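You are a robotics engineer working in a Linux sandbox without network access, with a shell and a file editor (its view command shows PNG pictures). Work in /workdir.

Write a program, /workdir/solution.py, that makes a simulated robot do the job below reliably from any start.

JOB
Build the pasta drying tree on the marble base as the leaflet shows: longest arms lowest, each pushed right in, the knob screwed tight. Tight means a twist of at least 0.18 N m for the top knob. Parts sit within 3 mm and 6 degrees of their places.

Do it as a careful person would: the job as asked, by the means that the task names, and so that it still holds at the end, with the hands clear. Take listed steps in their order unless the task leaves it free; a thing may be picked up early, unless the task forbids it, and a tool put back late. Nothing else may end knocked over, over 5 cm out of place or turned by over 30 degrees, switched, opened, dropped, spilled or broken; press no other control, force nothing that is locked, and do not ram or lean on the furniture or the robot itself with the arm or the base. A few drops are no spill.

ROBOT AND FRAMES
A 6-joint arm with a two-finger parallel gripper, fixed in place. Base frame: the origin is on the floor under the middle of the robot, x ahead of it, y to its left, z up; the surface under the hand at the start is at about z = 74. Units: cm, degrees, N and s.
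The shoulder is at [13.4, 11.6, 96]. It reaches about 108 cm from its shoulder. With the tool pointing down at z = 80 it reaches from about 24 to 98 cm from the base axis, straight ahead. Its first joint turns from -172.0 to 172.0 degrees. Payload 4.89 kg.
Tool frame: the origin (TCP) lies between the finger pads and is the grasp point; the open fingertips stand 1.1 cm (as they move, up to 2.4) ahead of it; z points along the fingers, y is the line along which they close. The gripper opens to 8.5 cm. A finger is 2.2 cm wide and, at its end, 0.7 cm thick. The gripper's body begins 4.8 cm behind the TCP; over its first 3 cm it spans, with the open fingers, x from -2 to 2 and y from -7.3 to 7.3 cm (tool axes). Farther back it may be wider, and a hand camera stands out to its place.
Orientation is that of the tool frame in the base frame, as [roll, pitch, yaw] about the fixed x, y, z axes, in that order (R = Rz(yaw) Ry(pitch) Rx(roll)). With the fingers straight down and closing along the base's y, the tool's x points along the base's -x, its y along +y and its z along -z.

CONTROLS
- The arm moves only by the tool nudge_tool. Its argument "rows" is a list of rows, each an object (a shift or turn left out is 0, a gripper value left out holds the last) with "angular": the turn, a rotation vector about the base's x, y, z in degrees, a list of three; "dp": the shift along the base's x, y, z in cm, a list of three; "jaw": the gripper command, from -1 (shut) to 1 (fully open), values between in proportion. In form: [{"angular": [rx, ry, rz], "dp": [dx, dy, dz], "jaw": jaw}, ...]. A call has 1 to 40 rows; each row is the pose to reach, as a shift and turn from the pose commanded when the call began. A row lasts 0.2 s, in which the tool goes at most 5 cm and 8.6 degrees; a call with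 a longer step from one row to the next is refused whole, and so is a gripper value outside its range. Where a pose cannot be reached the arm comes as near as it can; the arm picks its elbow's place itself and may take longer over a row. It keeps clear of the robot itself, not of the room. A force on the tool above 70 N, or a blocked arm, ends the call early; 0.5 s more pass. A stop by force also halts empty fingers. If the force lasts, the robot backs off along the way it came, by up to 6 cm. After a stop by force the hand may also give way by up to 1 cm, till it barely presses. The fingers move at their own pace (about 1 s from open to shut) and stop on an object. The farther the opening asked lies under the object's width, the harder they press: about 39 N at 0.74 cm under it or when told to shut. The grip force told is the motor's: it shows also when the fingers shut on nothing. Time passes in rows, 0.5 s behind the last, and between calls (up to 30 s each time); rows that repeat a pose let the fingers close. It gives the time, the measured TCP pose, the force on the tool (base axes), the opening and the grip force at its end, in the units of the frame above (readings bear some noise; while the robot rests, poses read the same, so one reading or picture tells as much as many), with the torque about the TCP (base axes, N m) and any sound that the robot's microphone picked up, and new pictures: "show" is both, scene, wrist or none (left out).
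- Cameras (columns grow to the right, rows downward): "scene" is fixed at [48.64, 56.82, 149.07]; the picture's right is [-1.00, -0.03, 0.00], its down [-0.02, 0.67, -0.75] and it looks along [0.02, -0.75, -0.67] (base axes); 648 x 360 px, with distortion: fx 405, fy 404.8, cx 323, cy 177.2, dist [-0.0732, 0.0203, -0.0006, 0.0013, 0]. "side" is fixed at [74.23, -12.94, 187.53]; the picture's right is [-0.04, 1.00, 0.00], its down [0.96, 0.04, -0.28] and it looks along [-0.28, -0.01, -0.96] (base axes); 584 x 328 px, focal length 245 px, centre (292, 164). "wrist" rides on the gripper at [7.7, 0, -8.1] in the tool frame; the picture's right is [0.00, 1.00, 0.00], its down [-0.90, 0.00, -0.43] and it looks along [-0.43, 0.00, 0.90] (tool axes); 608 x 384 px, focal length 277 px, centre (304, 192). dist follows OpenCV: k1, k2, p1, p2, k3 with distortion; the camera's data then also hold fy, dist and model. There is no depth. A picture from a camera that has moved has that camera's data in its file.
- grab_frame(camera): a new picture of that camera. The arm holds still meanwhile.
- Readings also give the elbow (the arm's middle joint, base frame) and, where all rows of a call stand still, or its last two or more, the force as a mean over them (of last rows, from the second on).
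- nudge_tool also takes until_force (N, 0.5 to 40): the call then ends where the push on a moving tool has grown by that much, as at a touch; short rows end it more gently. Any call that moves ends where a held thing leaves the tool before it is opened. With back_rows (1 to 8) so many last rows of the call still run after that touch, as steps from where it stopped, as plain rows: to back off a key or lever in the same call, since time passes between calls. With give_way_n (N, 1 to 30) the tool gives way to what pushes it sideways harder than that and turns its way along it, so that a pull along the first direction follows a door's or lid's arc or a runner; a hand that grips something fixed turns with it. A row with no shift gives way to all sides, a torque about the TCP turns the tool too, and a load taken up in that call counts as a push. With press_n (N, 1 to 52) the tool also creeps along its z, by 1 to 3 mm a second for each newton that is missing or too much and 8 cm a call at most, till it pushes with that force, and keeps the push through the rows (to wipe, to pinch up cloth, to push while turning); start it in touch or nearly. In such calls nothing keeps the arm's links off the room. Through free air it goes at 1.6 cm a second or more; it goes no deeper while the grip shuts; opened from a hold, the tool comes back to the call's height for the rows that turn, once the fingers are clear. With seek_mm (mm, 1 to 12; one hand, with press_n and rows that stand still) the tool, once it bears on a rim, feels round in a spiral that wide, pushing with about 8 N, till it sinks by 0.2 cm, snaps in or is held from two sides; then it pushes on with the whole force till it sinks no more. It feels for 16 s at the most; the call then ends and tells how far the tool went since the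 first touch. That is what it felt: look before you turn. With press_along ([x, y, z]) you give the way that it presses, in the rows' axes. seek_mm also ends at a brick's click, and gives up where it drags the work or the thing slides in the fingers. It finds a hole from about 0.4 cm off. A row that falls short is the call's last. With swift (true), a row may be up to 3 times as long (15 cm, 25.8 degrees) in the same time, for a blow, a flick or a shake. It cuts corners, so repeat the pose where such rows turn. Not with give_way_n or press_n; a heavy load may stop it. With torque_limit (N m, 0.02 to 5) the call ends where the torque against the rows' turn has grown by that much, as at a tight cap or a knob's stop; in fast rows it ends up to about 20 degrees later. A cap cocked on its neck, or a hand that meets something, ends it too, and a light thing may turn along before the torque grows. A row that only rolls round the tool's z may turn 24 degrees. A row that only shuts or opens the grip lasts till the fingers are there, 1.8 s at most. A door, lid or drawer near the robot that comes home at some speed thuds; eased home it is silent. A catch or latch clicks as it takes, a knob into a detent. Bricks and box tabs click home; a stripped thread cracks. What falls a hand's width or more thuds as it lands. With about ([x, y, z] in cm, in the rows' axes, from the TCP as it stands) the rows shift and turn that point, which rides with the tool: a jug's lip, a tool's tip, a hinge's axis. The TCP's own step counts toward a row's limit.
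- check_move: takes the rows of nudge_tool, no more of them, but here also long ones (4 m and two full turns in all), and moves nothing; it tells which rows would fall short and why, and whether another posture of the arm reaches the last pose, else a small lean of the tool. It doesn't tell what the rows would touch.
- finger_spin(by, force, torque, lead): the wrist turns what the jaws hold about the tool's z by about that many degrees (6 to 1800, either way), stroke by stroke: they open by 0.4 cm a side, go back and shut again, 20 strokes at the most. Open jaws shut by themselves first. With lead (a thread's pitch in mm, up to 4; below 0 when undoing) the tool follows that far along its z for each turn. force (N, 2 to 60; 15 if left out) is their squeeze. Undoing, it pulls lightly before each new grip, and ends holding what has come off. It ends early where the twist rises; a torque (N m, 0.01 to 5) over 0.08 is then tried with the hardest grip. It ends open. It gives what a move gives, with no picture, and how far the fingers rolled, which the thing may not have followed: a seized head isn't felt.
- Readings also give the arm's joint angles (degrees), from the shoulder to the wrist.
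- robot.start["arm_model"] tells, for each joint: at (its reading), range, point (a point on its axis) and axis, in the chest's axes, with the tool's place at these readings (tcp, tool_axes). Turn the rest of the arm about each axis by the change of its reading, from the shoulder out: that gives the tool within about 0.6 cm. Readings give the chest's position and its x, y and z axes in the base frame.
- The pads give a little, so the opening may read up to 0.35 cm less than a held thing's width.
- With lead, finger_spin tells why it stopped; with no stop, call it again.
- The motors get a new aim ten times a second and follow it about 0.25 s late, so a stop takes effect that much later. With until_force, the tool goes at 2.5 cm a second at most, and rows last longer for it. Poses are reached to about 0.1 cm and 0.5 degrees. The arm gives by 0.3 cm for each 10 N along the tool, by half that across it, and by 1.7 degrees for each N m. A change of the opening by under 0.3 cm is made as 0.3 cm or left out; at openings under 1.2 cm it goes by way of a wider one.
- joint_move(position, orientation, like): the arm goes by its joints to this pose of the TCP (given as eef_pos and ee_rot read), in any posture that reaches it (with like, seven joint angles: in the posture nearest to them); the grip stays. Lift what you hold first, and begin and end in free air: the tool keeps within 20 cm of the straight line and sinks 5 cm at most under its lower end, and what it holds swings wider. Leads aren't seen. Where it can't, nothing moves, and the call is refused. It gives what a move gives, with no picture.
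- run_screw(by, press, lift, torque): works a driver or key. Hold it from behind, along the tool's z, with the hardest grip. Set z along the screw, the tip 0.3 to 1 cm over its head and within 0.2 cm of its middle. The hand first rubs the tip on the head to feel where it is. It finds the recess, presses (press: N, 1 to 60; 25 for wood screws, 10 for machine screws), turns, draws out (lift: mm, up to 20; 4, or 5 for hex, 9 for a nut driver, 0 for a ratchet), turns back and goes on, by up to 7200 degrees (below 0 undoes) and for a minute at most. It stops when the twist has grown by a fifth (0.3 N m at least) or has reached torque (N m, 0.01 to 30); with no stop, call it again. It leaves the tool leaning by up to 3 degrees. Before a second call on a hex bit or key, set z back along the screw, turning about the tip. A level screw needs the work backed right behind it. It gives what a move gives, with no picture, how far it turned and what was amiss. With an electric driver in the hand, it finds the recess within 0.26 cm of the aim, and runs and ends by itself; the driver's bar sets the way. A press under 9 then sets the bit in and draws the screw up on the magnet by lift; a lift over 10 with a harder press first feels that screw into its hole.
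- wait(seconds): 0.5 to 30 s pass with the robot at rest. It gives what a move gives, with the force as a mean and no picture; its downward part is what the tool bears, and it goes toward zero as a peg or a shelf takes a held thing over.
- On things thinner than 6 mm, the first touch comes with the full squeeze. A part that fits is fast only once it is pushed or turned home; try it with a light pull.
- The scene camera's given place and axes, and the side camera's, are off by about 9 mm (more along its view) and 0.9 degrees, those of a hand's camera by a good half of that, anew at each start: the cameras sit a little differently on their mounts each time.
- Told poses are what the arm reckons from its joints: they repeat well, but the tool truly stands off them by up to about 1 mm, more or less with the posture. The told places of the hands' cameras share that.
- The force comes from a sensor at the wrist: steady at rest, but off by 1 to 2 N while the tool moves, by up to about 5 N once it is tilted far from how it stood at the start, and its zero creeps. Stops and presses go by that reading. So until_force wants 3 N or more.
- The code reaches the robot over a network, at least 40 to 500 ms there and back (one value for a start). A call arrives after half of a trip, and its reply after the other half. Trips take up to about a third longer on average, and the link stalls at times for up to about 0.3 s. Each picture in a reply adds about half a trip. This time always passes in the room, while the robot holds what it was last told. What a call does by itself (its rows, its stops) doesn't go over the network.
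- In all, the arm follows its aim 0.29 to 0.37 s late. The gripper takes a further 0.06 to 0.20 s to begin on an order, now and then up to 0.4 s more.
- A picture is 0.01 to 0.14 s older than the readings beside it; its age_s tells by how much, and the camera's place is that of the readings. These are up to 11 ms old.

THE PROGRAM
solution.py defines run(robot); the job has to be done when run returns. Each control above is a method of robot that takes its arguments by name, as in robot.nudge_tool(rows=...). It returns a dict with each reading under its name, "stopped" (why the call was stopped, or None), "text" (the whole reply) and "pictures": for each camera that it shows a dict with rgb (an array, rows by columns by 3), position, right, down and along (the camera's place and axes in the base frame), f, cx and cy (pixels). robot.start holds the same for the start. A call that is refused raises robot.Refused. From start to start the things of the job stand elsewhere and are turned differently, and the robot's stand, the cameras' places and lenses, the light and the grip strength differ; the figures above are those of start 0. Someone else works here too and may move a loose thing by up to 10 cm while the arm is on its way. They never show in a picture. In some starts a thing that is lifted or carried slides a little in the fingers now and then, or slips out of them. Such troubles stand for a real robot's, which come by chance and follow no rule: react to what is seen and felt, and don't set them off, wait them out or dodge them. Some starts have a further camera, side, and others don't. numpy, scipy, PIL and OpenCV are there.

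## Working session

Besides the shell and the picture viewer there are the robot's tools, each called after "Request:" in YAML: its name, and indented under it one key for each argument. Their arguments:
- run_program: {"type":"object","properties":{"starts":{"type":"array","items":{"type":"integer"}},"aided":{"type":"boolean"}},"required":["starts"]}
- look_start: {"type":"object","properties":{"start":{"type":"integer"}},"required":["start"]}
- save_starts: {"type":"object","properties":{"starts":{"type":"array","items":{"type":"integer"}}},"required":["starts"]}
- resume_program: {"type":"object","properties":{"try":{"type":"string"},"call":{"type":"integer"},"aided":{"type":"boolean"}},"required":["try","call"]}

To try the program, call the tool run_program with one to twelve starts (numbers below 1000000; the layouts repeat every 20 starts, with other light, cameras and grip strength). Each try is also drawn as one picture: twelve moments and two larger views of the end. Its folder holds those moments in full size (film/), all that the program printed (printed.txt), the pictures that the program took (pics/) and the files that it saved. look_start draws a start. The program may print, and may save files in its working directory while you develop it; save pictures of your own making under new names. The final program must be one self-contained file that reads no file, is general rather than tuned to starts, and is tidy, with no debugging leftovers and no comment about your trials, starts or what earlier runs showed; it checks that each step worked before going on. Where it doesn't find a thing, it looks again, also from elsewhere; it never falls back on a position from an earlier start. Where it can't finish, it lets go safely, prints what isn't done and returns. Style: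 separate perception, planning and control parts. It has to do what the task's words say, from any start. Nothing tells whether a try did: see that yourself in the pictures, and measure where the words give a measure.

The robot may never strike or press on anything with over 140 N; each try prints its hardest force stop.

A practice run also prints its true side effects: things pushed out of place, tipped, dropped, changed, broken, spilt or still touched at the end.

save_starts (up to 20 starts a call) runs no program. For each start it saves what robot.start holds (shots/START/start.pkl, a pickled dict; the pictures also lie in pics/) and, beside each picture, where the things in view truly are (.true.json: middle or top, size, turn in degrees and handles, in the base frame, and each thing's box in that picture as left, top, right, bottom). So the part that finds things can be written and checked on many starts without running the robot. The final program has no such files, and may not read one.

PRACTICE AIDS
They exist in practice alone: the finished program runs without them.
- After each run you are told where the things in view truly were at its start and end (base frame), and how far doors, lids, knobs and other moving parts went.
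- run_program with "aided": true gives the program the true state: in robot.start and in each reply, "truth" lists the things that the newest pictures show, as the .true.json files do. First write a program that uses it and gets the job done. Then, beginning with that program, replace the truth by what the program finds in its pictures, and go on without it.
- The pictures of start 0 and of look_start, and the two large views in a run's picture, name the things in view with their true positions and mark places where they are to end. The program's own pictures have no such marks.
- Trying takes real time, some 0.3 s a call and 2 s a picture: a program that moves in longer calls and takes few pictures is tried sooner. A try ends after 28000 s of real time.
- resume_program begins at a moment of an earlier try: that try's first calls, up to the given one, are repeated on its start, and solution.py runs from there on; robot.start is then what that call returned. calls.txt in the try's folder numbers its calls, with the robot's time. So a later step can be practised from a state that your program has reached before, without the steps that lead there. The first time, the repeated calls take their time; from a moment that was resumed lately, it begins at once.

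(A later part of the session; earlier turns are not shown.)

```bash
cd /workdir && cat src/a5_job.py
```

```text
# ======================================================================================
# The job
# ======================================================================================

class Scout:
    """Looks round with the hand camera and finds out where everything is."""

    def __init__(self, arm, scene_camera):
        self.arm = arm
        self.site = None
        self.rounds = 0
        self.home = shifted(arm.pose, max(TABLE + 40 - arm.pose[2, 3], 0) * UP)
        eye, sight = np.array(scene_camera["position"]), np.array(scene_camera["along"])
        middle = eye + sight * (TABLE - eye[2]) / sight[2]
        self.area = upright(middle, azimuth(middle - SHOULDER))  # the fixed camera is aimed at the table

    def airspace(self, height):
        """The room below this height over the table, where anything may stand."""
        ahead = self.area[:3, 0]
        return Solid(upright(SHOULDER * (1, 1, 0) + 140 * ahead, azimuth(ahead)), (100, 200, TABLE + height))

    def overview(self, distance, height):
        """Pictures of the whole table, each time from other places. The arm stays above the height."""
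        arm, views = self.arm, []
        self.rounds += 1
        arm.jaw = WIDEST
        known, high = self.site.solids() if self.site else [], [self.airspace(height)]
        tilts, yaws = np.arange(-20, 56, 5), np.arange(0, 360, 10)
        side = np.sign(place(inverse(self.area), arm.pose[:3, 3])[1])
        for i, along in enumerate((48, 36, 22, 8, -8, -22, -36, -48)):
            spot = place(self.area, (-8 if i % 2 else 14, side * along + 4 * (self.rounds % 3 - 1), 0))
            poses = viewpoints(spot, distance, yaws, tilts)
            twist = joints_for(poses)[:, 5] + 100 * side * np.sign(along)
            costs = np.abs(np.tile(tilts, len(yaws)) - 17) + 0.15 * np.abs(twist)
            goal = cheapest(poses, costs, arm.balls(), known + high)
            if goal is not None:
                arm.go(goal, known + high if views or not known else known)
                views.append(arm.look())
        return views

    def close_ups(self, shoulder):
        """Pictures of the top of the rod from all round."""
        arm, views = self.arm, []
        for yaw in azimuth(SHOULDER - shoulder) + np.arange(135, -141, -55):
            goal = cheapest(viewpoints(shoulder, 10, [yaw], [-20], 110), [0], arm.balls(), [self.airspace(29)], -1.5)
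            if goal is not None:
                arm.go(goal, [self.airspace(27)])
                views.append(arm.look())
        arm.move(shifted(arm.pose, 4 * UP))
        return views

    def round_the_tree(self):
        """Pictures of the tree from several sides."""
        arm, site, views = self.arm, self.site, []
        arm.jaw = WIDEST
        middle = place(site.rod, -9 * UP)
        turns, tilts = np.arange(-20, 21, 10), np.arange(20, 61, 10)
        costs = np.abs(box_corners(turns, tilts) - (0, 50)).sum(1)
        for yaw in azimuth(middle - SHOULDER) + np.array([-120, -40, 40, 120]):
            goal = cheapest(viewpoints(middle, 32, yaw + turns, tilts), costs, arm.balls(), site.solids(), 2.9)
            if goal is not None:
                arm.go(goal, site.solids())
                views.append(arm.look())
        return views

    def calibrate(self, views):
        """Learns the camera's place and colour cast, until the site is known."""
        if not self.site:
            greys = [warmth(view.smooth[60:230:4, 200:400:4]) for view in views[:8]]
            self.arm.hand_camera.cast, self.arm.hand_camera.error = float(np.median(greys)), calibrate(views)

    def find_rod(self, marble, views):
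        """The rod's frame, or None, from a rough pose of the marble. Adds the pictures that it takes to the views."""
        site = self.site
        if site and marble_has_stayed(site, views):
            return site.rod
        if marble is None:
            return None
        if site and PALE_HUB not in site.to_do():  # the top hub hides the rod
            return shifted(site.rod, (fit_marble(marble, views).pose - site.marble.pose)[:3, 3] * (1, 1, 0))
        close = self.close_ups(fit_marble(marble, views).pose[:3, 3] + ROD_SHOULDER * UP)
        views += close
        self.calibrate(views)
        middle = fit_marble(marble, views).pose[:2, 3]
        guess = upright((*middle, TABLE + MARBLE.length / 2 + ROD_SHOULDER), azimuth(site.rod[:3, 0]) if site else 0)
        return fit_rod(guess, close, 0.5, range(-45, 45, 5))

    def find_site(self, views):
        """Finds the table, the leaflet and the rod."""
        top = TopView(list(views), self.area, (60, 85))
        leaflet, rod = find_leaflet(top), self.find_rod(find_marble(top), views)
        if rod is None or leaflet is None and not self.site:
            raise Trouble("the marble base with its rod, or the leaflet, was not found")
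        if not self.site:
            self.site = Site(find_table(top), leaflet, rod)
            self.area = shifted(self.site.table.frame, self.site.table.half[2] * UP)
        self.site.rod, self.site.leaflet = rod, self.site.leaflet if leaflet is None else leaflet

    def take_stock(self, views):
        """Finds the loose parts and the racks. Returns whether all parts are there."""
        site, kinds = self.site, self.site.to_do()
        top = TopView(views, self.area, np.add(site.table.half[:2], 4), site.screens())
        allowed = top.within(Solid(self.area, site.table.half), -1.0)
        site.loose = find_parts(top, kinds, allowed, site.loose)
        site.racks = find_racks(top, site.loose, allowed)
        return len(site.loose) == len(kinds)

    def explore(self):
        """Finds everything anew, with a second, closer round of pictures if a part is missing."""
        if not self.rounds:
            self.arm.move(self.home)
        views = self.overview(50, 29)
        self.calibrate(views)
        self.find_site(views)
        if not self.take_stock(views):
            self.take_stock(views + self.overview(36, 13))


class Builder:
    """Builds the tree step by step."""

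    PATIENCE = 8  # setbacks in a row, without a part built in between
    TIGHT = 0.26  # N m
    WINDING = 1500  # the degrees that the knob needs at least to come down on the stack
    # Where an arm's tip is tried, above and beside the measured socket; it is measured anew for each round.
    PROBES = ([(0.02, 0), (-0.15, 0), (0.19, 0), (0.02, 0.17), (0.02, -0.17), (-0.32, 0)],
              [(0.02, 0), (0.36, 0), (0.2, 0.16), (0.2, -0.16), (-0.16, 0.16), (-0.16, -0.16), (0.53, 0),
               (0.38, 0.16), (0.38, -0.16), (-0.49, 0), (0.7, 0)])

    def __init__(self, robot):
        self.arm = Arm(robot)
        self.scout = Scout(self.arm, robot.start["pictures"]["scene"])
        self.origin = None  # where the held part was taken from
        self.wound, self.tight = 0.0, False  # how far the knob has been turned, and whether it is tight
        self.doubtful = []  # built arms that could be neither seen nor felt to be right in

    @property
    def site(self):
        return self.scout.site

    def go(self, goal):
        self.arm.go(goal, self.site.solids())

    def look_from(self, tools):
        views = []
        for tool in tools:
            self.go(tool)
            views.append(self.arm.look())
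        return views

    # ---- Taking and leaving parts ----

    def locate(self, part, hover):
        """The present pose of a loose part; one that lies is also looked at from the side."""
        arm, site = self.arm, self.site
        arm.jaw = jaw_gap(part.kind)
        asides = np.array([hover @ pose((0, side, -1)) for side in (5, -5)])
        aside = None if part.stands else cheapest(asides, -asides[:, 2, 3], hand_balls(arm.jaw), site.solids())
        views = self.look_from([hover] if aside is None else [aside, hover])
        found = fit_resting(part, views, site.screens(), (10, 6, 4, 2, 2), askew=len(views) > 1)
        if found.outer < 0.6 or not looks_right(Part(part.kind, found.pose), views, site.screens()):
            site.loose.remove(part)
            raise Trouble(f"the {part.kind.name} is not where it was")
        return found.pose

    def close_on(self, part, tool):
        """Comes in from the pose where the part was looked at, and grips it."""
        arm = self.arm
        arm.move(backed(tool, HOVER / 2))
        if arm.feel(tool, 0.5, 7):
            if offset(tool, arm.pose)[2] < -0.3:
                arm.move(backed(tool, HOVER))
                raise Trouble(f"the fingers met something on their way to the {part.kind.name}")
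            arm.move(backed(arm.pose, 0.1))
        arm.grip(part)

    def take(self, plan, replan):
        """Looks at the part from close by, grips it and lifts it. Returns the plan that it came to."""
        arm, part = self.arm, plan.part
        for _ in range(6):
            seen = self.locate(part, backed(plan.pick @ plan.grip, HOVER))
            change, had_fallen = offset(part.pose, seen), has_fallen(part)
            plan.pick, part.pose = seen @ inverse(part.pose) @ plan.pick, seen
            if (np.linalg.norm(change[:3]) > 0.8 or np.linalg.norm(change[3:]) > 4 or has_fallen(part) > had_fallen
                    or not passable(pick_path(plan.pick @ plan.grip), part.kind, self.site.solids(part))):
                plan = replan(part)
                if plan is None:
                    break
                continue
            self.origin = plan.pick
            try:
                self.close_on(Part(part.kind, plan.pick), plan.pick @ plan.grip)
                arm.move(shifted(arm.pose, 2 * UP), shifted(arm.pose, LIFT * UP), step=1.5)
            except Slipped:
                continue
            self.site.loose.remove(part)
            return plan
        raise Trouble(f"the {part.kind.name} could not be picked up")

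    def measure_held(self, views):
        held = self.arm.held
        held.pose = fit_held(held.kind, held.pose, views)

    def check_room(self, path, solids):
        if not passable(path, self.arm.held.kind, solids):
            raise Trouble(f"there is no room with the {self.arm.held.kind.name} as it sits in the hand")

    def resting_at(self, spot):
        """The tool's pose that leaves the held part at a spot."""
        rest = self.arm.tool_for(spot)
        self.check_room(pick_path(rest), self.site.solids(Part(self.arm.held.kind, spot)))
        return rest

    def put_down(self, spot):
        """Lowers the held part onto a spot until it rests there."""
        arm, kind = self.arm, self.arm.held.kind
        self.measure_held(self.look_from([shifted(self.resting_at(spot), LIFT * UP)]))
        rest = self.resting_at(spot)
        arm.move(shifted(rest, LIFT * UP))
        if arm.feel(shifted(rest, 1.2 * UP), 0.5, 7):
            arm.move(shifted(rest, LIFT * UP))
            raise Trouble(f"something is in the way of the {kind.name}")
        arm.feel(shifted(rest, -0.1 * UP), 0.12, 4)
        self.site.loose.append(Part(kind, spot))
        arm.release(kind)

    def put_away(self):
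        """Leaves whatever is in the hand at a safe place."""
        for spot in places_to_leave(self.site, self.arm.held, self.origin) if self.arm.held else ():
            with suppress(Trouble):
                self.put_down(spot)
            if not self.arm.held:
                return
        if self.arm.held:
            raise Trouble(f"no place was found for the {self.arm.held.kind.name}")

    def bring_within_reach(self):
        """Moves the parts that could not be taken straight to their seats when their turn comes."""
        site, arm = self.site, self.arm
        for _ in range(8):
            for part, later in rehearse(site, arm.pose):
                plan = plan_staging(site, part, later, arm.pose)
                if plan:
                    self.put_down(self.take(plan, lambda seen: plan_staging(site, seen, later, arm.pose)).put)
                    break
            else:
                return

    # ---- Sleeves, hubs and the knob. A seat is a pose in the rod's frame. ----

    def height_over(self, seat):
        return (self.arm.load - self.site.rod @ seat)[2, 3]

    def over_stud(self, seat):
        """Measures the rod and the held part against each other, and sets the part just over the stud."""
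        site, arm = self.site, self.arm
        views = self.look_from(rod_lookouts(site.rod, arm.tool_for(site.rod @ seat)))
        self.measure_held(views)
        rod = fit_rod(site.rod, views, 0.5, held=arm.held.solid(0.1))
        if rod is None:
            raise Trouble("the rod is not where it was")
        site.rod = rod
        self.check_room(put_path(arm.held.kind, rod, rod @ seat, inverse(arm.held.pose)), site.solids())
        above = arm.tool_for(entry(arm.held.kind, rod, rod @ seat, STAND_OFF))
        arm.move(climb(arm.pose, above), above, above)
        arm.move(shifted(above, (0.5 - STAND_OFF) * UP))

    def onto_rod(self, seat, depth):
        """Lowers the held part until the stud is this deep in it; it feels round for the stud if it has to."""
        arm = self.arm
        for _ in range(3):
            self.over_stud(seat)
            start = arm.pose
            deep = shifted(start, -(0.5 + depth) * UP)
            if arm.feel(shifted(deep, -0.6 * UP), 0.1, 4) and arm.pose[2, 3] > deep[2, 3]:
                arm.seek(12)
            if arm.pose[2, 3] < deep[2, 3] + 0.15:
                return
            arm.move(shifted(arm.pose, (start[2, 3] + STAND_OFF - arm.pose[2, 3]) * UP), step=0.5)
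        raise Trouble(f"the {arm.held.kind.name} does not go onto the rod")

    def slide_down(self, seat):
        """Lowers the held sleeve or hub down the rod. Returns whether it is felt to land at its seat."""
        arm = self.arm
        self.onto_rod(seat, STUD.length + 0.75)
        if self.height_over(seat) > 0.8:
            arm.feel(shifted(arm.pose, (0.6 - self.height_over(seat)) * UP), 0.5, 22)
        landed = arm.feel(shifted(arm.pose, (-0.7 - self.height_over(seat)) * UP), 0.1, 10)
        return landed and abs(self.height_over(seat)) < 0.3

    def thread(self, seat):
        """Builds in the held sleeve or hub."""
        site, arm, kind = self.site, self.arm, self.arm.held.kind
        lookout = backed(arm.tool_for(site.rod @ seat), HOVER)
        try:
            felt = self.slide_down(seat)
            arm.release(kind)
        except Slipped:  # it may have slid home by itself
            felt = False
            arm.set_jaw(jaw_gap(kind))
        found = fit_on_rod(site, Part(kind, seat), self.look_from([lookout]))
        change = offset(site.rod @ seat, found.pose)
        seen = found.outer > 0.4 and abs(change[2]) < 0.3
        if not (felt or seen):
            raise Trouble(f"the {kind.name} does not sit where it belongs")
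        site.built.append(Part(kind, seat @ upright(0, seen * change[5])))

    def set_knob(self, seat):
        """Sets the held knob on the stud, and keeps hold of it."""
        self.onto_rod(seat, 0.42)
        self.site.built.append(Part(KNOB, seat))
        self.wound = 0.0

    def return_to_knob(self):
        site, arm = self.site, self.arm
        knob, = site.built_in("knob")
        tool = shifted(site.rod @ knob.pose @ grip_at(KNOB, 0), 0.3 * UP)
        arm.jaw = jaw_gap(KNOB)
        self.go(backed(tool, HOVER))
        try:
            self.close_on(site.in_room(knob), tool)
        except Slipped:
            site.built.remove(knob)
            raise

    def tighten(self):
        """Screws the knob down. If it binds too soon, its thread has caught askew: it is undone and begun again."""
        arm = self.arm
        if not arm.held:
            self.return_to_knob()
        try:
            for _ in range(8):
                rolled, binds = arm.spin(1800, self.TIGHT)
                self.wound += rolled
                self.tight = binds and self.wound > self.WINDING
                if self.tight:
                    return
                if binds:
                    self.wound = max(self.wound - arm.spin(-self.wound - 90, 1.0)[0], 0.0)
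            raise Trouble("the knob does not get tight")
        finally:
            arm.release(KNOB)

    # ---- Arms ----

    def measure_socket(self, seat):
        """Measures the held arm and the hub. Returns the seat as it is seen, at the height that the stack gives it."""
        site, arm, kind = self.site, self.arm, self.arm.held.kind
        hub, views = site.hub_for(kind), self.look_from(socket_lookouts(site, site.rod @ seat, arm.held))
        self.measure_held(views)
        found = fit_hub(site, hub, views, [Part(kind, view.tool @ arm.held.pose).solid(0.1) for view in views])
        if found.outer > 0.5:
            return levelled(inverse(site.rod) @ found.pose @ inverse(hub.pose) @ seat, seat[2, 3])
        if marble_has_stayed(site, views):
            return seat
        raise Trouble(f"the {hub.kind.name} is not where it was")

    def probe(self, aim):
        """Pushes the held arm along its axis until it meets something. Returns what it lacks, if it has gone in."""
        arm = self.arm
        before = arm.tool_for(backed(aim, SOCKET_DEPTH + 0.4))
        arm.move(before)
        touched = arm.feel(arm.tool_for(backed(aim, -0.8)), 0.1, 3)
        lack = -offset(aim, arm.load)[2]
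        if touched and lack < SOCKET_DEPTH / 2:
            return lack
        arm.move(before, step=0.5)
        return None

    def push_in(self, seat):
        """Sets the held arm into its socket."""
        site, arm, kind = self.site, self.arm, self.arm.held.kind
        for probes in self.PROBES:
            part = Part(kind, self.measure_socket(seat))
            aim = site.rod @ part.pose
            self.check_room(put_path(kind, site.rod, aim, inverse(arm.held.pose)), site.solids())
            self.go(arm.tool_for(entry(kind, site.rod, aim, STAND_OFF)))
            for up, aside in probes:
                lack = self.probe(shifted(aim, up * UP + aside * np.cross(UP, aim[:3, 2])))
                if lack is not None:
                    site.built.append(part)
                    arm.release(kind)
                    self.push_home(part, [arm.look()], felt=-0.25 < lack < 0.12)
                    return
            arm.move(arm.tool_for(entry(kind, site.rod, aim, STAND_OFF)))
        raise Trouble(f"the {kind.name} does not go into its socket")

    def seen_lack(self, part, views):
        """What a built arm lacks to its seat in these pictures, or None if it isn't seen. Notes the way it points."""
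        site = self.site
        found = fit_in_socket(site, part, views)
        if not found.support[FLANK] > 0.4:
            return None
        ends = [place(frame, -part.kind.length / 2 * UP) for frame in (inverse(site.rod) @ found.pose, part.pose)]
        part.pose = upright(0, azimuth(ends[0]) - azimuth(ends[1])) @ part.pose
        return -offset(site.rod @ part.pose, found.pose)[2]

    def push_on(self, part, grip, lack):
        """Takes hold of a built arm, lifts it level so that it cannot bind, and pushes. Returns how far it went."""
        site, arm, kind = self.site, self.arm, part.kind
        seat = site.rod @ part.pose
        hanging = sagging(kind, seat, lack)
        arm.jaw = REGRIP_GAP
        self.go(backed(hanging @ grip, HOVER))
        try:
            self.close_on(Part(kind, hanging), hanging @ grip)
        except Slipped:
            site.built.remove(part)
            raise Trouble(f"the {kind.name} is not in its socket") from None
        try:
            arm.move(arm.tool_for(backed(seat, lack + 0.1)), step=0.2)
            arm.feel(arm.tool_for(backed(seat, -1.0)), 0.1, 3)
            return lack + offset(seat, arm.load)[2]
        finally:
            arm.release(kind)

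    def push_home(self, part, views, felt=True):
        """Returns whether a built arm is right in. It is pushed on until it is seen so, or goes no farther."""
        for _ in range(3):
            lack = self.seen_lack(part, views)
            if felt and lack is not None and lack < 0.2:
                return True
            grip = plan_regrip(self.site, part)
            if grip is None:
                break
            if self.push_on(part, grip, np.clip(lack or 0, 0, 1.2)) < 0.15:
                return True
            views, felt = [self.arm.look()], True
        return False

    def inspect(self):
        """Looks the finished tree over."""
        self.doubtful = self.site.built_in("arm")
        views = self.scout.round_the_tree()
        self.doubtful = [part for part in self.doubtful if not self.push_home(part, views)]

    # ---- The whole ----

    def step(self, kind):
        """Fetches a part of this kind and builds it in."""
        site, arm = self.site, self.arm
        parts = next_choice(site, kind)
        plan = parts and plan_part(site, parts, arm.pose)
        if not plan:
            raise Trouble(f"no {kind.name} was found within reach")
        plan = self.take(plan, lambda seen: plan_part(site, [seen], arm.pose))
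        build_in = self.push_in if kind in ARMS else self.set_knob if kind is KNOB else self.thread
        build_in(inverse(site.rod) @ plan.put)

    def to_do(self):
        return self.site.to_do() if self.site else LEAFLET_STEPS

    def carry_on(self):
        """Looks round, and does all that is left to do."""
        self.put_away()
        self.scout.explore()
        self.bring_within_reach()
        while self.to_do():
            self.step(self.to_do()[0])
        if not self.tight:
            self.tighten()
        self.inspect()

    def build(self):
        setbacks = []
        while setbacks.count(len(self.to_do())) < self.PATIENCE:
            try:
                self.carry_on()
                break
            except (Trouble, ValueError) as trouble:
                print(f"Setback: {trouble}.")
                setbacks.append(len(self.to_do()))
        if self.site:
            with suppress(Trouble):
                self.put_away()
            with suppress(Trouble):
                self.go(self.scout.home)

    def left_undone(self):
        return ([f"a {kind.name} is not built in" for kind in self.to_do()]
                + [f"a {part.kind.name} may not be right in" for part in self.doubtful]
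                + ["the knob is not tight"] * (not self.tight))


def run(robot):
    builder = Builder(robot)
    builder.build()
    undone = builder.left_undone()
    print("Not done: " + "; ".join(undone) + "." if undone else "The tree is built and its knob is tight.")
```

```bash
cd /workdir && cat src/a3b_grasp.py src/a4_control.py
```

```text
# ---- Where things are, and where they belong ----

class Site:
    """The table and what is on it. Parts that are built in keep their poses in the rod's frame."""

    def __init__(self, table, leaflet, rod):
        self.table, self.leaflet, self.rod = table, leaflet, rod
        self.loose, self.racks, self.built = [], [], []

    @property
    def marble(self):
        return Part(MARBLE, self.rod @ pose(-ROD_SHOULDER * UP))

    def in_room(self, part):
        return Part(part.kind, self.rod @ part.pose)

    def tree(self, without=None):
        """The marble, the rod and the built parts, but for one, as solids."""
        top = STUD.length
        rod = Solid(self.rod @ pose((top - ROD_SHOULDER) / 2 * UP), (0.71 * ROD_WIDTH, (top + ROD_SHOULDER) / 2))
        return [self.marble.solid(), rod] + [self.in_room(part).solid() for part in self.built if part is not without]

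    def solids(self, without=None):
        """All that the arm has to keep clear of, but for one part and the rack that it lies in."""
        deep, wide, _ = self.table.half
        top = self.table.frame @ pose(self.table.half[2] * UP)
        room = [Solid(top @ pose(-10 * UP), (300, 300, 10)), Solid(top @ pose((deep + 104, 0, 0)), (100, 300, 28))]
        room += [Solid(top @ pose((0, side * (wide + 106), 0)), (300, 100, 16)) for side in (1, -1)]
        racks = [rack for rack in self.racks if not without or rack.distance(without.centre) > 1.0]
        loose = [part.solid() for part in self.loose if part is not without]
        return room + leaflet_solids(self.leaflet, 0.7) + racks + loose + self.tree(without)

    def screens(self):
        """What may hide a loose part."""
        return leaflet_solids(self.leaflet, 0.3) + [Solid(each.frame, np.add(each.half, 0.3)) for each in self.tree()]

    def to_do(self):
        """The kinds of the parts that are not built in yet, in the leaflet's order."""
        kinds = list(LEAFLET_STEPS)
        for part in self.built:
            kinds.remove(part.kind)
        return kinds

    def built_in(self, family):
        return [part for part in self.built if part.kind.family == family]

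    def hub_for(self, kind):
        """The hub that takes the arms of this kind."""
        return self.built_in("hub")[ARMS.index(kind)]

    def seats(self, kind):
        """The poses in the rod's frame at which the next part of this kind may go."""
        if kind not in ARMS:
            stacked = sum(part.kind.length for part in self.built if part.kind not in ARMS)
            return [pose((MARBLE.length / 2 + stacked + kind.length / 2 - ROD_SHOULDER) * UP)]
        hub = self.hub_for(kind)
        reach = hub.kind.radius - SOCKET_DEPTH + kind.length / 2
        seats = [hub.pose @ lying(reach * heading(yaw), yaw + 180) for yaw in hub.kind.sockets]
        return [seat for seat in seats if all(np.linalg.norm(part.centre - seat[:3, 3]) > 3 for part in self.built)]


# ---- Grasps ----

HOVER, LIFT, STAND_OFF = 7.0, 6.0, 1.5
REGRIP_GAP = 3.6  # the opening with which the fingers pass an arm that is built in


def jaw_gap(kind):
    """The opening with which the fingers pass a part."""
    return 2.3 if kind in ARMS else 2 * kind.radius + 2.0


def has_fallen(part):
    """Whether a part rests otherwise than it was laid out."""
    return abs(part.centre[2] - TABLE - RACK_HEIGHT) > 0.15 if part.kind in ARMS else not part.stands


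def grip_at(kind, tilt, shallow=False):
    """The tool's pose in the frame of a part that it holds with the fingers tilted this far from straight down.

    A shallow grip keeps the fingers off what the part lies on."""
    tip, (cos, sin, _) = fingertip(2 * kind.radius), heading(tilt)
    lowest = {LONG_SLEEVE: -1.0, KNOB: -0.8 - 0.6 * abs(sin)}.get(kind, 0.35 - kind.length / 2)
    if kind in ARMS:
        lowest = -0.33 if shallow else -0.65 - 0.4 * abs(sin)
    tool = pose(((1 - tip) * sin, 0, lowest + tip * cos + 1.1 * abs(sin)), leaning(0, tilt))
    return inverse(lying(0, 0)) @ tool if kind in ARMS else backed(tool, 0.4 * shallow)


def tilts(kind, staging):
    """The tilts with which a part may be held, with their costs."""
    if staging:
        return {tilt: abs(tilt - 30) / 30 for tilt in range(-44, 61, 4)}
    if kind in ARMS:
        return {45: 0.0, 33: 0.4, 55: 0.8, 22: 1.2, 11: 2.4, 0: 3.6}
    return {0: 0.0} if kind is KNOB else {60: 0.0, 53: 0.4, 45: 1.2, 30: 2.4, 15: 3.0, 0: 3.0}


def spins(step):
    return [upright(0, yaw) for yaw in range(0, 360, step)]


def like_poses(kind, frame, step):
    """The poses, step degrees apart, that are as good as this one for a part of this kind."""
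    ends = [frame] if kind is KNOB else [frame, frame @ pose(0, turn(180, 0, 0))]
    return [end @ each for end in ends for each in spins(step)]


def carrying(held):
    """The hand and the part in it as balls in the tool frame."""
    kind = held.kind
    levels = np.linspace(-0.5, 0.5, int(kind.length / kind.radius) + 1) * max(kind.length - kind.radius, 0)
    centres = place(held.pose, levels[:, None] * UP)
    return np.r_[hand_balls(2 * kind.radius), np.c_[centres, np.full(len(centres), 1.1 * kind.radius)]]


# ---- Paths of the tool ----

def pick_path(tool):
    """The tool's poses from where it looks at a part to where it has lifted it."""
    return [backed(tool, HOVER), backed(tool, HOVER / 2), backed(tool, 1.5), tool, shifted(tool, 2 * UP),
            shifted(tool, LIFT * UP)]


def rod_lookouts(rod, tool):
    """Two poses beside the rod from which the camera sees its top past the part; tool is the pose at the seat."""
    yaw = azimuth(tool[:3, 0] + tool[:3, 2])
    rise = max(rod[2, 3] - 1.0 - tool[2, 3], 1.5)
    return [shifted(tool, rise * UP - 6.0 * heading(yaw) + side * heading(yaw + 90)) for side in (4.0, -4.0)]


def climb(beside, above):
    """The corner of the way from a pose beside the rod to one above it."""
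    return shifted(above, 0.6 * (beside - above)[:3, 3] * (1, 1, 0))


def entry(kind, rod, seat, gap):
    """The part's pose when it lacks this gap to the mouth of its socket, or to the top of the stud."""
    if kind in ARMS:
        return backed(seat, SOCKET_DEPTH + gap)
    return shifted(seat, (rod[2, 3] + STUD.length + gap + kind.length / 2 - seat[2, 3]) * UP)


def put_path(kind, rod, seat, grip):
    """The tool's poses from where it measures to where it has left the part."""
    first, last = entry(kind, rod, seat, STAND_OFF) @ grip, seat @ grip
    lookouts = [] if kind in ARMS else rod_lookouts(rod, last)
    corner = [climb(lookouts[-1], first)] if lookouts else []
    halfway = shifted(last, (first - last)[:3, 3] / 2)
    return lookouts + corner + [first, halfway, last, backed(last, 3), backed(last, HOVER)]


def socket_lookouts(site, seat, held):
    """Two tool poses near a socket: one at which the held arm's tip stands out, and one that shows the socket."""
    half, axis, aside = held.kind.length / 2, seat[:3, 2], np.cross(UP, seat[:3, 2])
    moves = box_corners((1.5, 3, 5, 7, 9), (0, 2.5, -2.5, 4, -4, 6, -6), (0, 2, 5), (0, 12, 24))
    frames = np.array([pose(seat[:3, 3] - (SOCKET_DEPTH + gap) * axis + side * aside + rise * UP,
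                            turn(*-tilt * aside) @ seat[:3, :3]) for gap, side, rise, tilt in moves])
    tools, detours = frames @ inverse(held.pose), np.linalg.norm(moves * (1, 1, 1, 0.25), axis=1)
    cameras = tools @ CAMERA_MOUNT
    tips, tails, eyes = frames[:, :3] @ (0, 0, half, 1), frames[:, :3] @ (0, 0, -half, 1), cameras[:, :3, 3]

    sight = tips + np.linspace(0, 45, 90)[:, None, None] * unit(tips - eyes)
    wood = site.tree()[1:] + site.racks + [part.solid() for part in site.loose] + leaflet_solids(site.leaflet, 0)
    to_wood, to_marble, to_table = (np.min([solid.distance(sight).min(0) for solid in solids], 0)
                                    for solids in (wood, site.tree()[:1], [site.table]))
    tip_costs = 30 * ramp(to_wood, 1.6, 0.3) + 10 * ramp(to_marble, 2.0, 0.3) + 15 * (to_table > 0)

    mouth = place(seat, (half - SOCKET_DEPTH) * UP)
    x, y, z = np.einsum("nij,pni->jpn", cameras[:, :3, :3], np.array([[mouth], [mouth + 3.5 * axis]]) - eyes)
    off_centre = np.maximum(np.abs(x) / 1.0, np.abs(y) / 0.62) / np.maximum(z, 0.1)
    sight = mouth + np.linspace(0, 1, 30)[:, None] * (eyes - mouth)[:, None]
    socket_costs = (30 * ramp(off_centre.max(0), 0.8, 1.1) + 20 * ramp(unit(mouth - eyes) @ axis, 0.45, 0.15)
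                    + 20 * ramp(segment_distance(sight, tails, tips).min(1), 1.1, 0.5))
    balls, solids = carrying(held), site.solids()
    found = [cheapest(tools, costs + detours, balls, solids, 1.0) for costs in (tip_costs, socket_costs)]
    return [tools[0] if each is None else each for each in found]


def path_costs(paths, balls, solids):
    """What speaks against each path of tool poses, infinite where it can't be taken; and its first posture."""
    paths = np.array(paths)
    joints = joints_for(paths.reshape(-1, 4, 4)).reshape(*paths.shape[:2], 6)
    room = joint_room(joints).min(1)
    able = (room > 0) & (np.abs(np.diff(joints, axis=1)).max((1, 2)) < 60) & (paths[:, 0, 2, 2] < -0.3)
    costs = np.full(len(paths), np.inf)
    if able.any():
        least = gaps(joints[able].reshape(-1, 6), balls, solids).reshape(-1, able.sum(), paths.shape[1]).min(2)
        cramped = 3 * (ramp(least, 2.0, 0.0) ** 2).sum(0) + 3 * ramp(room[able], 14, 0) ** 2
        costs[able] = np.where(least.min(0) > 0.1, cramped, np.inf)
    return costs, joints[:, 0]


def passable(path, kind, solids):
    """Whether a planned path can still be taken, now that it has been corrected by what was measured."""
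    joints = joints_for(path)
    return joint_room(joints).min() > -3 and clearance(joints, hand_balls(jaw_gap(kind)), solids).min() > -0.3


# ---- Choosing how to bring a part to its place ----

@dataclass
class Plan:
    part: Part
    pick: np.ndarray  # the one of the part's like poses that the grip refers to
    grip: np.ndarray
    put: np.ndarray
    cost: float


def ways_in(site, kind, grip):
    """The poses at which a part that is held this way may be built in, with their costs and first postures."""
    rolls = np.arange(-60, 61, 15)
    turns = [upright(0, roll) for roll in rolls] if kind in ARMS else spins(90 if kind.sockets else 10)
    seats = [site.rod @ seat @ each for seat in site.seats(kind) for each in turns]
    paths = [put_path(kind, site.rod, seat, grip) for seat in seats]
    costs, joints = path_costs(paths, hand_balls(jaw_gap(kind)), site.solids())
    if kind in ARMS:
        costs += np.resize(np.abs(rolls) / 25, len(seats))
    return seats, costs, joints


def ways_to(site, part, frames, grip):
    """Those frames in which a resting part can be taken or left with this grip, with costs and first postures."""
    frames = [frame for frame in frames if abs((frame @ grip)[2, 1]) < 0.1 and (frame @ grip)[2, 2] < -0.3]
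    paths = np.reshape([pick_path(frame @ grip) for frame in frames], (-1, 6, 4, 4))
    return frames, *path_costs(paths, hand_balls(jaw_gap(part.kind)), site.solids(part))


def plan_part(site, parts, tool, spot=None):
    """The best way to bring one of these like parts to its seat, or to this spot on the table; None if there's none."""
    kind, staging, now, best = parts[0].kind, spot is not None, joints_for([tool])[0], None
    step = 3 if staging else 90 if kind.sockets else 10
    for (tilt, cost), yaw in product(tilts(kind, staging).items(), range(0, 90, 10) if step == 90 else [0]):
        known = {}
        for part in parts:
            shallow = has_fallen(part) or staging and kind.family != "sleeve"
            grip = upright(0, yaw) @ grip_at(kind, tilt, shallow)
            picks, costs, joints = ways_to(site, part, like_poses(kind, part.pose, step), grip)
            if not np.isfinite(costs).any():
                continue
            if shallow not in known:
                known[shallow] = (ways_to(site, part, like_poses(kind, spot, step), grip) if staging
                                  else ways_in(site, kind, grip))
            puts, put_costs, put_joints = known[shallow]
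            total = ((cost + costs + effort(now, joints) / 250)[:, None] + put_costs
                     + effort(joints[:, None], put_joints) / 250)
            total -= 2 * (len(parts) > 1) * ramp(np.hypot(*(part.centre - site.rod[:3, 3])[:2]), 32, 18)
            if np.isfinite(total).any() and np.nanmin(total) < (best.cost if best else np.inf):
                pick, put = np.unravel_index(np.nanargmin(total), total.shape)
                best = Plan(part, picks[pick], grip, puts[put], total[pick, put])
    return best


def plan_regrip(site, part):
    """The grip with which an arm that is built in can be pushed on; None if it is out of reach."""
    kind, seat = part.kind, site.rod @ part.pose
    choices = list(product(tilts(kind, False).items(), range(-60, 61, 15)))
    grips = [upright(0, roll) @ grip_at(kind, tilt) for (tilt, _), roll in choices]
    paths = [put_path(kind, site.rod, seat, grip) for grip in grips]
    costs = path_costs(paths, hand_balls(REGRIP_GAP), site.solids(part))[0]
    costs += [cost + abs(roll) / 25 for (_, cost), roll in choices]
    return grips[costs.argmin()] if np.isfinite(costs).any() else None


AWKWARD = 10.0  # the cost from which a part is better put down somewhere else first


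def next_choice(site, kind):
    """The loose parts of a kind to choose from: any arm, else the farthest, as the growing tree gets in the way."""
    parts = [part for part in site.loose if part.kind is kind]
    return parts if kind in ARMS else sorted(parts, key=lambda part: np.linalg.norm(part.centre - SHOULDER))[-1:]


def rehearse(site, tool):
    """Goes through the steps that are left. Yields each part that is hard to reach, and the site as it is by then."""
    later = Site(site.table, site.leaflet, site.rod)
    later.loose, later.racks, later.built = list(site.loose), site.racks, list(site.built)
    for kind in site.to_do():
        parts = next_choice(later, kind)
        plan = parts and plan_part(later, parts, tool)
        if parts and (not plan or plan.cost > AWKWARD):
            yield plan.part if plan else parts[0], later
        if parts:
            later.loose.remove(plan.part if plan else parts[0])
        later.built.append(Part(kind, inverse(later.rod) @ plan.put if plan else later.seats(kind)[0]))


def free_spots(site, part):
    """A few poses at which the part may rest on the table, the handiest first."""
    kind, (deep, wide, half) = part.kind, site.table.half
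    lies = kind in ARMS
    grid = box_corners(np.arange(-deep, deep, 2), np.arange(-wide, wide, 2), [half], range(0, 180, 30) if lies else [0])
    spots, yaws = place(site.table.frame, grid[:, :3]), grid[:, 3]
    axes = spots + lies * kind.length * np.linspace(-0.5, 0.5, 7)[:, None, None] * heading(yaws)
    room = np.min([solid.distance(axes + UP).min(0) for solid in site.solids(part)[1:] + site.racks], 0) - kind.radius
    to_edge = ((deep, wide) - np.abs(place(inverse(site.table.frame), axes)[..., :2])).min((0, 2))
    costs = (np.abs(np.hypot(*(spots - SHOULDER)[:, :2].T) - 62) / 10 + np.linalg.norm(spots - part.centre, axis=1) / 60
             + 4 * ramp(np.hypot(*(spots - site.rod[:3, 3])[:, :2].T), 30, 15) + 4 * ramp(room, 9, 3)
             + 2 * ramp(to_edge, 10, 5) + lies * np.abs(wrap(yaws - azimuth((spots - SHOULDER).T) - 40, 180)) / 60)
    costs[(room < 3) | (to_edge < 5)] = np.inf
    for _ in range(12):
        best = costs.argmin()
        if np.isfinite(costs[best]):
            yield (lying(spots[best] + kind.radius * UP, yaws[best]) if lies
                   else upright(spots[best] + kind.length / 2 * UP))
        costs[np.linalg.norm(spots - spots[best], axis=1) < 6] = np.inf


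def plan_staging(site, part, later, tool):
    """A way to put a part on a free spot of the table where it is easier to reach later; None if there's none."""
    def later_cost(resting):
        plan = plan_part(later, [resting], tool)
        return plan.cost if plan else np.inf

    limit = later_cost(part) - 1.5
    spots = [(later_cost(Part(part.kind, spot)) + 0.2 * rank, spot) for rank, spot in enumerate(free_spots(site, part))]
    plans = (plan_part(site, [part], tool, spot) for cost, spot in sorted(spots, key=lambda each: each[0])
             if cost < limit)
    return next(filter(None, plans), None)


def places_to_leave(site, held, origin):
    """Poses at which the held part can be left: where it came from, then free spots of the table."""
    yield origin
    part = Part(held.kind, origin)
    for spot in free_spots(site, part):
        frames, costs, _ = ways_to(site, part, like_poses(part.kind, spot, 3), inverse(held.pose))
        if np.isfinite(costs).any():
            yield frames[costs.argmin()]


# ======================================================================================
# Control: moves, the gripper and pictures.
# ======================================================================================

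class Arm:
    """Drives the robot, and keeps track of where its tool is and what it holds."""

    def __init__(self, robot):
        self.robot = robot
        self.reply = robot.start
        self.pose = self.measured()  # as commanded
        self.readings = 1  # on how many readings that pose rests
        self.jaw = WIDEST
        self.held = None  # the part in the hand, with its pose in the tool frame
        self.hand_camera = HandCamera()

    def measured(self):
        return pose(self.reply["eef_pos"], Rotation.from_euler("xyz", self.reply["ee_rot"], degrees=True).as_matrix())

    @property
    def opening(self):
        return self.reply["grip_width"]

    @property
    def stopped(self):
        return self.reply["stopped"] or ""

    @property
    def load(self):
        """The pose of the held part."""
        return self.pose @ self.held.pose

    def tool_for(self, frame):
        """The tool's pose that brings the held part to this pose."""
        return frame @ inverse(self.held.pose)

    def balls(self):
        return carrying(self.held) if self.held else np.r_[hand_balls(self.opening), hand_balls(self.jaw)]

    def resume(self):
        """Takes up the pose at which the robot has ended a call by itself."""
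        self.pose, self.readings = self.measured(), 1

    def call(self, control, **arguments):
        try:
            self.reply = control(**arguments)
        except self.robot.Refused as refusal:
            raise Trouble(f"the robot refused a call: {refusal}") from refusal

    def send(self, poses, **options):
        """Runs one row for each pose. Returns whether the move ended early, which only its options may allow."""
        while poses:
            rows = []
            for each in poses[:40]:
                swing = turn_vector(each[:3, :3] @ self.pose[:3, :3].T)
                if np.linalg.norm(swing) > 165:
                    break
                rows.append({"dp": (each - self.pose)[:3, 3].tolist(), "angular": swing.tolist(),
                             "jaw": float(np.clip(2 * self.jaw / WIDEST - 1, -1, 1))})
            self.call(self.robot.nudge_tool, rows=rows, **options)
            self.pose, poses = poses[len(rows) - 1], poses[len(rows):]
            miss = offset(self.pose, self.measured())
            early = self.stopped or np.linalg.norm(miss[:3]) > 1.0 or np.linalg.norm(miss[3:]) > 3.0
            if early:
                self.resume()
            self.check_grip()
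            if early and not options:
                raise Trouble(self.stopped or "the arm fell short of its aim")
            if early:
                return True
        return False

    def move(self, *goals, step=3.0, **options):
        """Goes straight from goal to goal, by at most step for each row."""
        if joint_room(joints_for(goals)).min() < -5:
            raise Trouble("the pose is out of reach")
        poses, last = [], self.pose
        for goal in goals:
            change = offset(last, goal)
            count = int(max(np.linalg.norm(change[:3]) / step, np.linalg.norm(change[3:]) / 6.0)) + 1
            poses += [nudged(last, change * (i + 1) / count) for i in range(count)]
            last = goal
        return self.send(poses, **options)

    def feel(self, goal, step, force):
        """Goes straight toward the goal until the force has grown by this much. Returns whether it has."""
        way = unit((goal - self.pose)[:3, 3] + 1e-9)
        touched = self.move(goal, step=step, until_force=force)
        if "on the row's line" in self.stopped:
            self.pose = shifted(goal, way * ((self.pose - goal)[:3, 3] @ way))
        return touched

    def go(self, goal, solids):
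        """Takes the tool to a pose by a way that is clear of the solids, with a short halt at each corner."""
        corners, poses = route(self.pose, goal, self.balls(), solids), [self.pose]
        for start, end in zip(corners, corners[1:]):
            if np.abs(end - start).max() < 0.01:
                continue
            way = forward(sweep(start, end, 0.4))[0]
            for here, onward in zip(way, way[1:]):
                change = offset(poses[-1], onward)
                if np.linalg.norm(change[:3]) > 4.8 or np.linalg.norm(change[3:]) > 8.3:
                    poses.append(here)
            poses += [way[-1]] * 2
        self.send(poses[1:])

    def seek(self, force):
        """Feels round for a hole straight below, and pushes what is held into it."""
        self.send([self.pose] * 2, press_n=force, press_along=[0, 0, -1], seek_mm=2)
        self.resume()

    def spin(self, degrees, torque):
        """Screws what lies between the fingers. Returns how far they rolled, and whether the torque was reached."""
        self.held = None
        self.call(self.robot.finger_spin, by=degrees, force=20, torque=torque, lead=THREAD_PITCH * np.sign(degrees))
        self.resume()
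        self.jaw = self.opening
        return abs(self.reply["fingers rolled"]), "torque asked" in self.stopped

    def set_jaw(self, opening):
        self.jaw = opening
        self.send([self.pose])

    def grip(self, part):
        """Shuts the fingers on a part, whose pose is given in the room. They bring it to the middle between them."""
        self.set_jaw(0.0)
        tool = nudged(self.pose, offset(self.pose, self.measured()) * (1, 0, 1, 0, 1, 0))
        self.held = Part(part.kind, inverse(tool) @ part.pose)
        try:
            self.check_grip(0.82 if part.kind in ARMS else 0.65)
        except Slipped:
            self.release(part.kind)
            raise

    def check_grip(self, least=0.65):
        """The opening has to match the held part, and be at least this share of its greatest width."""
        kind = self.held and self.held.kind
        if kind and ("left the tool" in self.stopped or not least < self.opening / (2 * kind.radius) < 1.25):
            self.held = None
            raise Slipped(f"the {kind.name} is not in the hand")

    def release(self, kind):
        """Opens the fingers and draws them back from a part of this kind."""
        self.held = None
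        self.set_jaw(jaw_gap(kind))
        self.move(backed(self.pose, 2), backed(self.pose, HOVER), step=1.5)

    def look(self):
        """A picture from the hand camera, once the arm has settled. It also keeps the commanded pose from drifting."""
        self.call(self.robot.nudge_tool, rows=[{}], show="wrist")
        view = View(self.reply["pictures"]["wrist"], self.hand_camera, self.opening)
        self.readings = min(self.readings + 1, 8)
        self.pose = nudged(self.pose, offset(self.pose, view.tool) / self.readings)
        self.check_grip()
        return view
```

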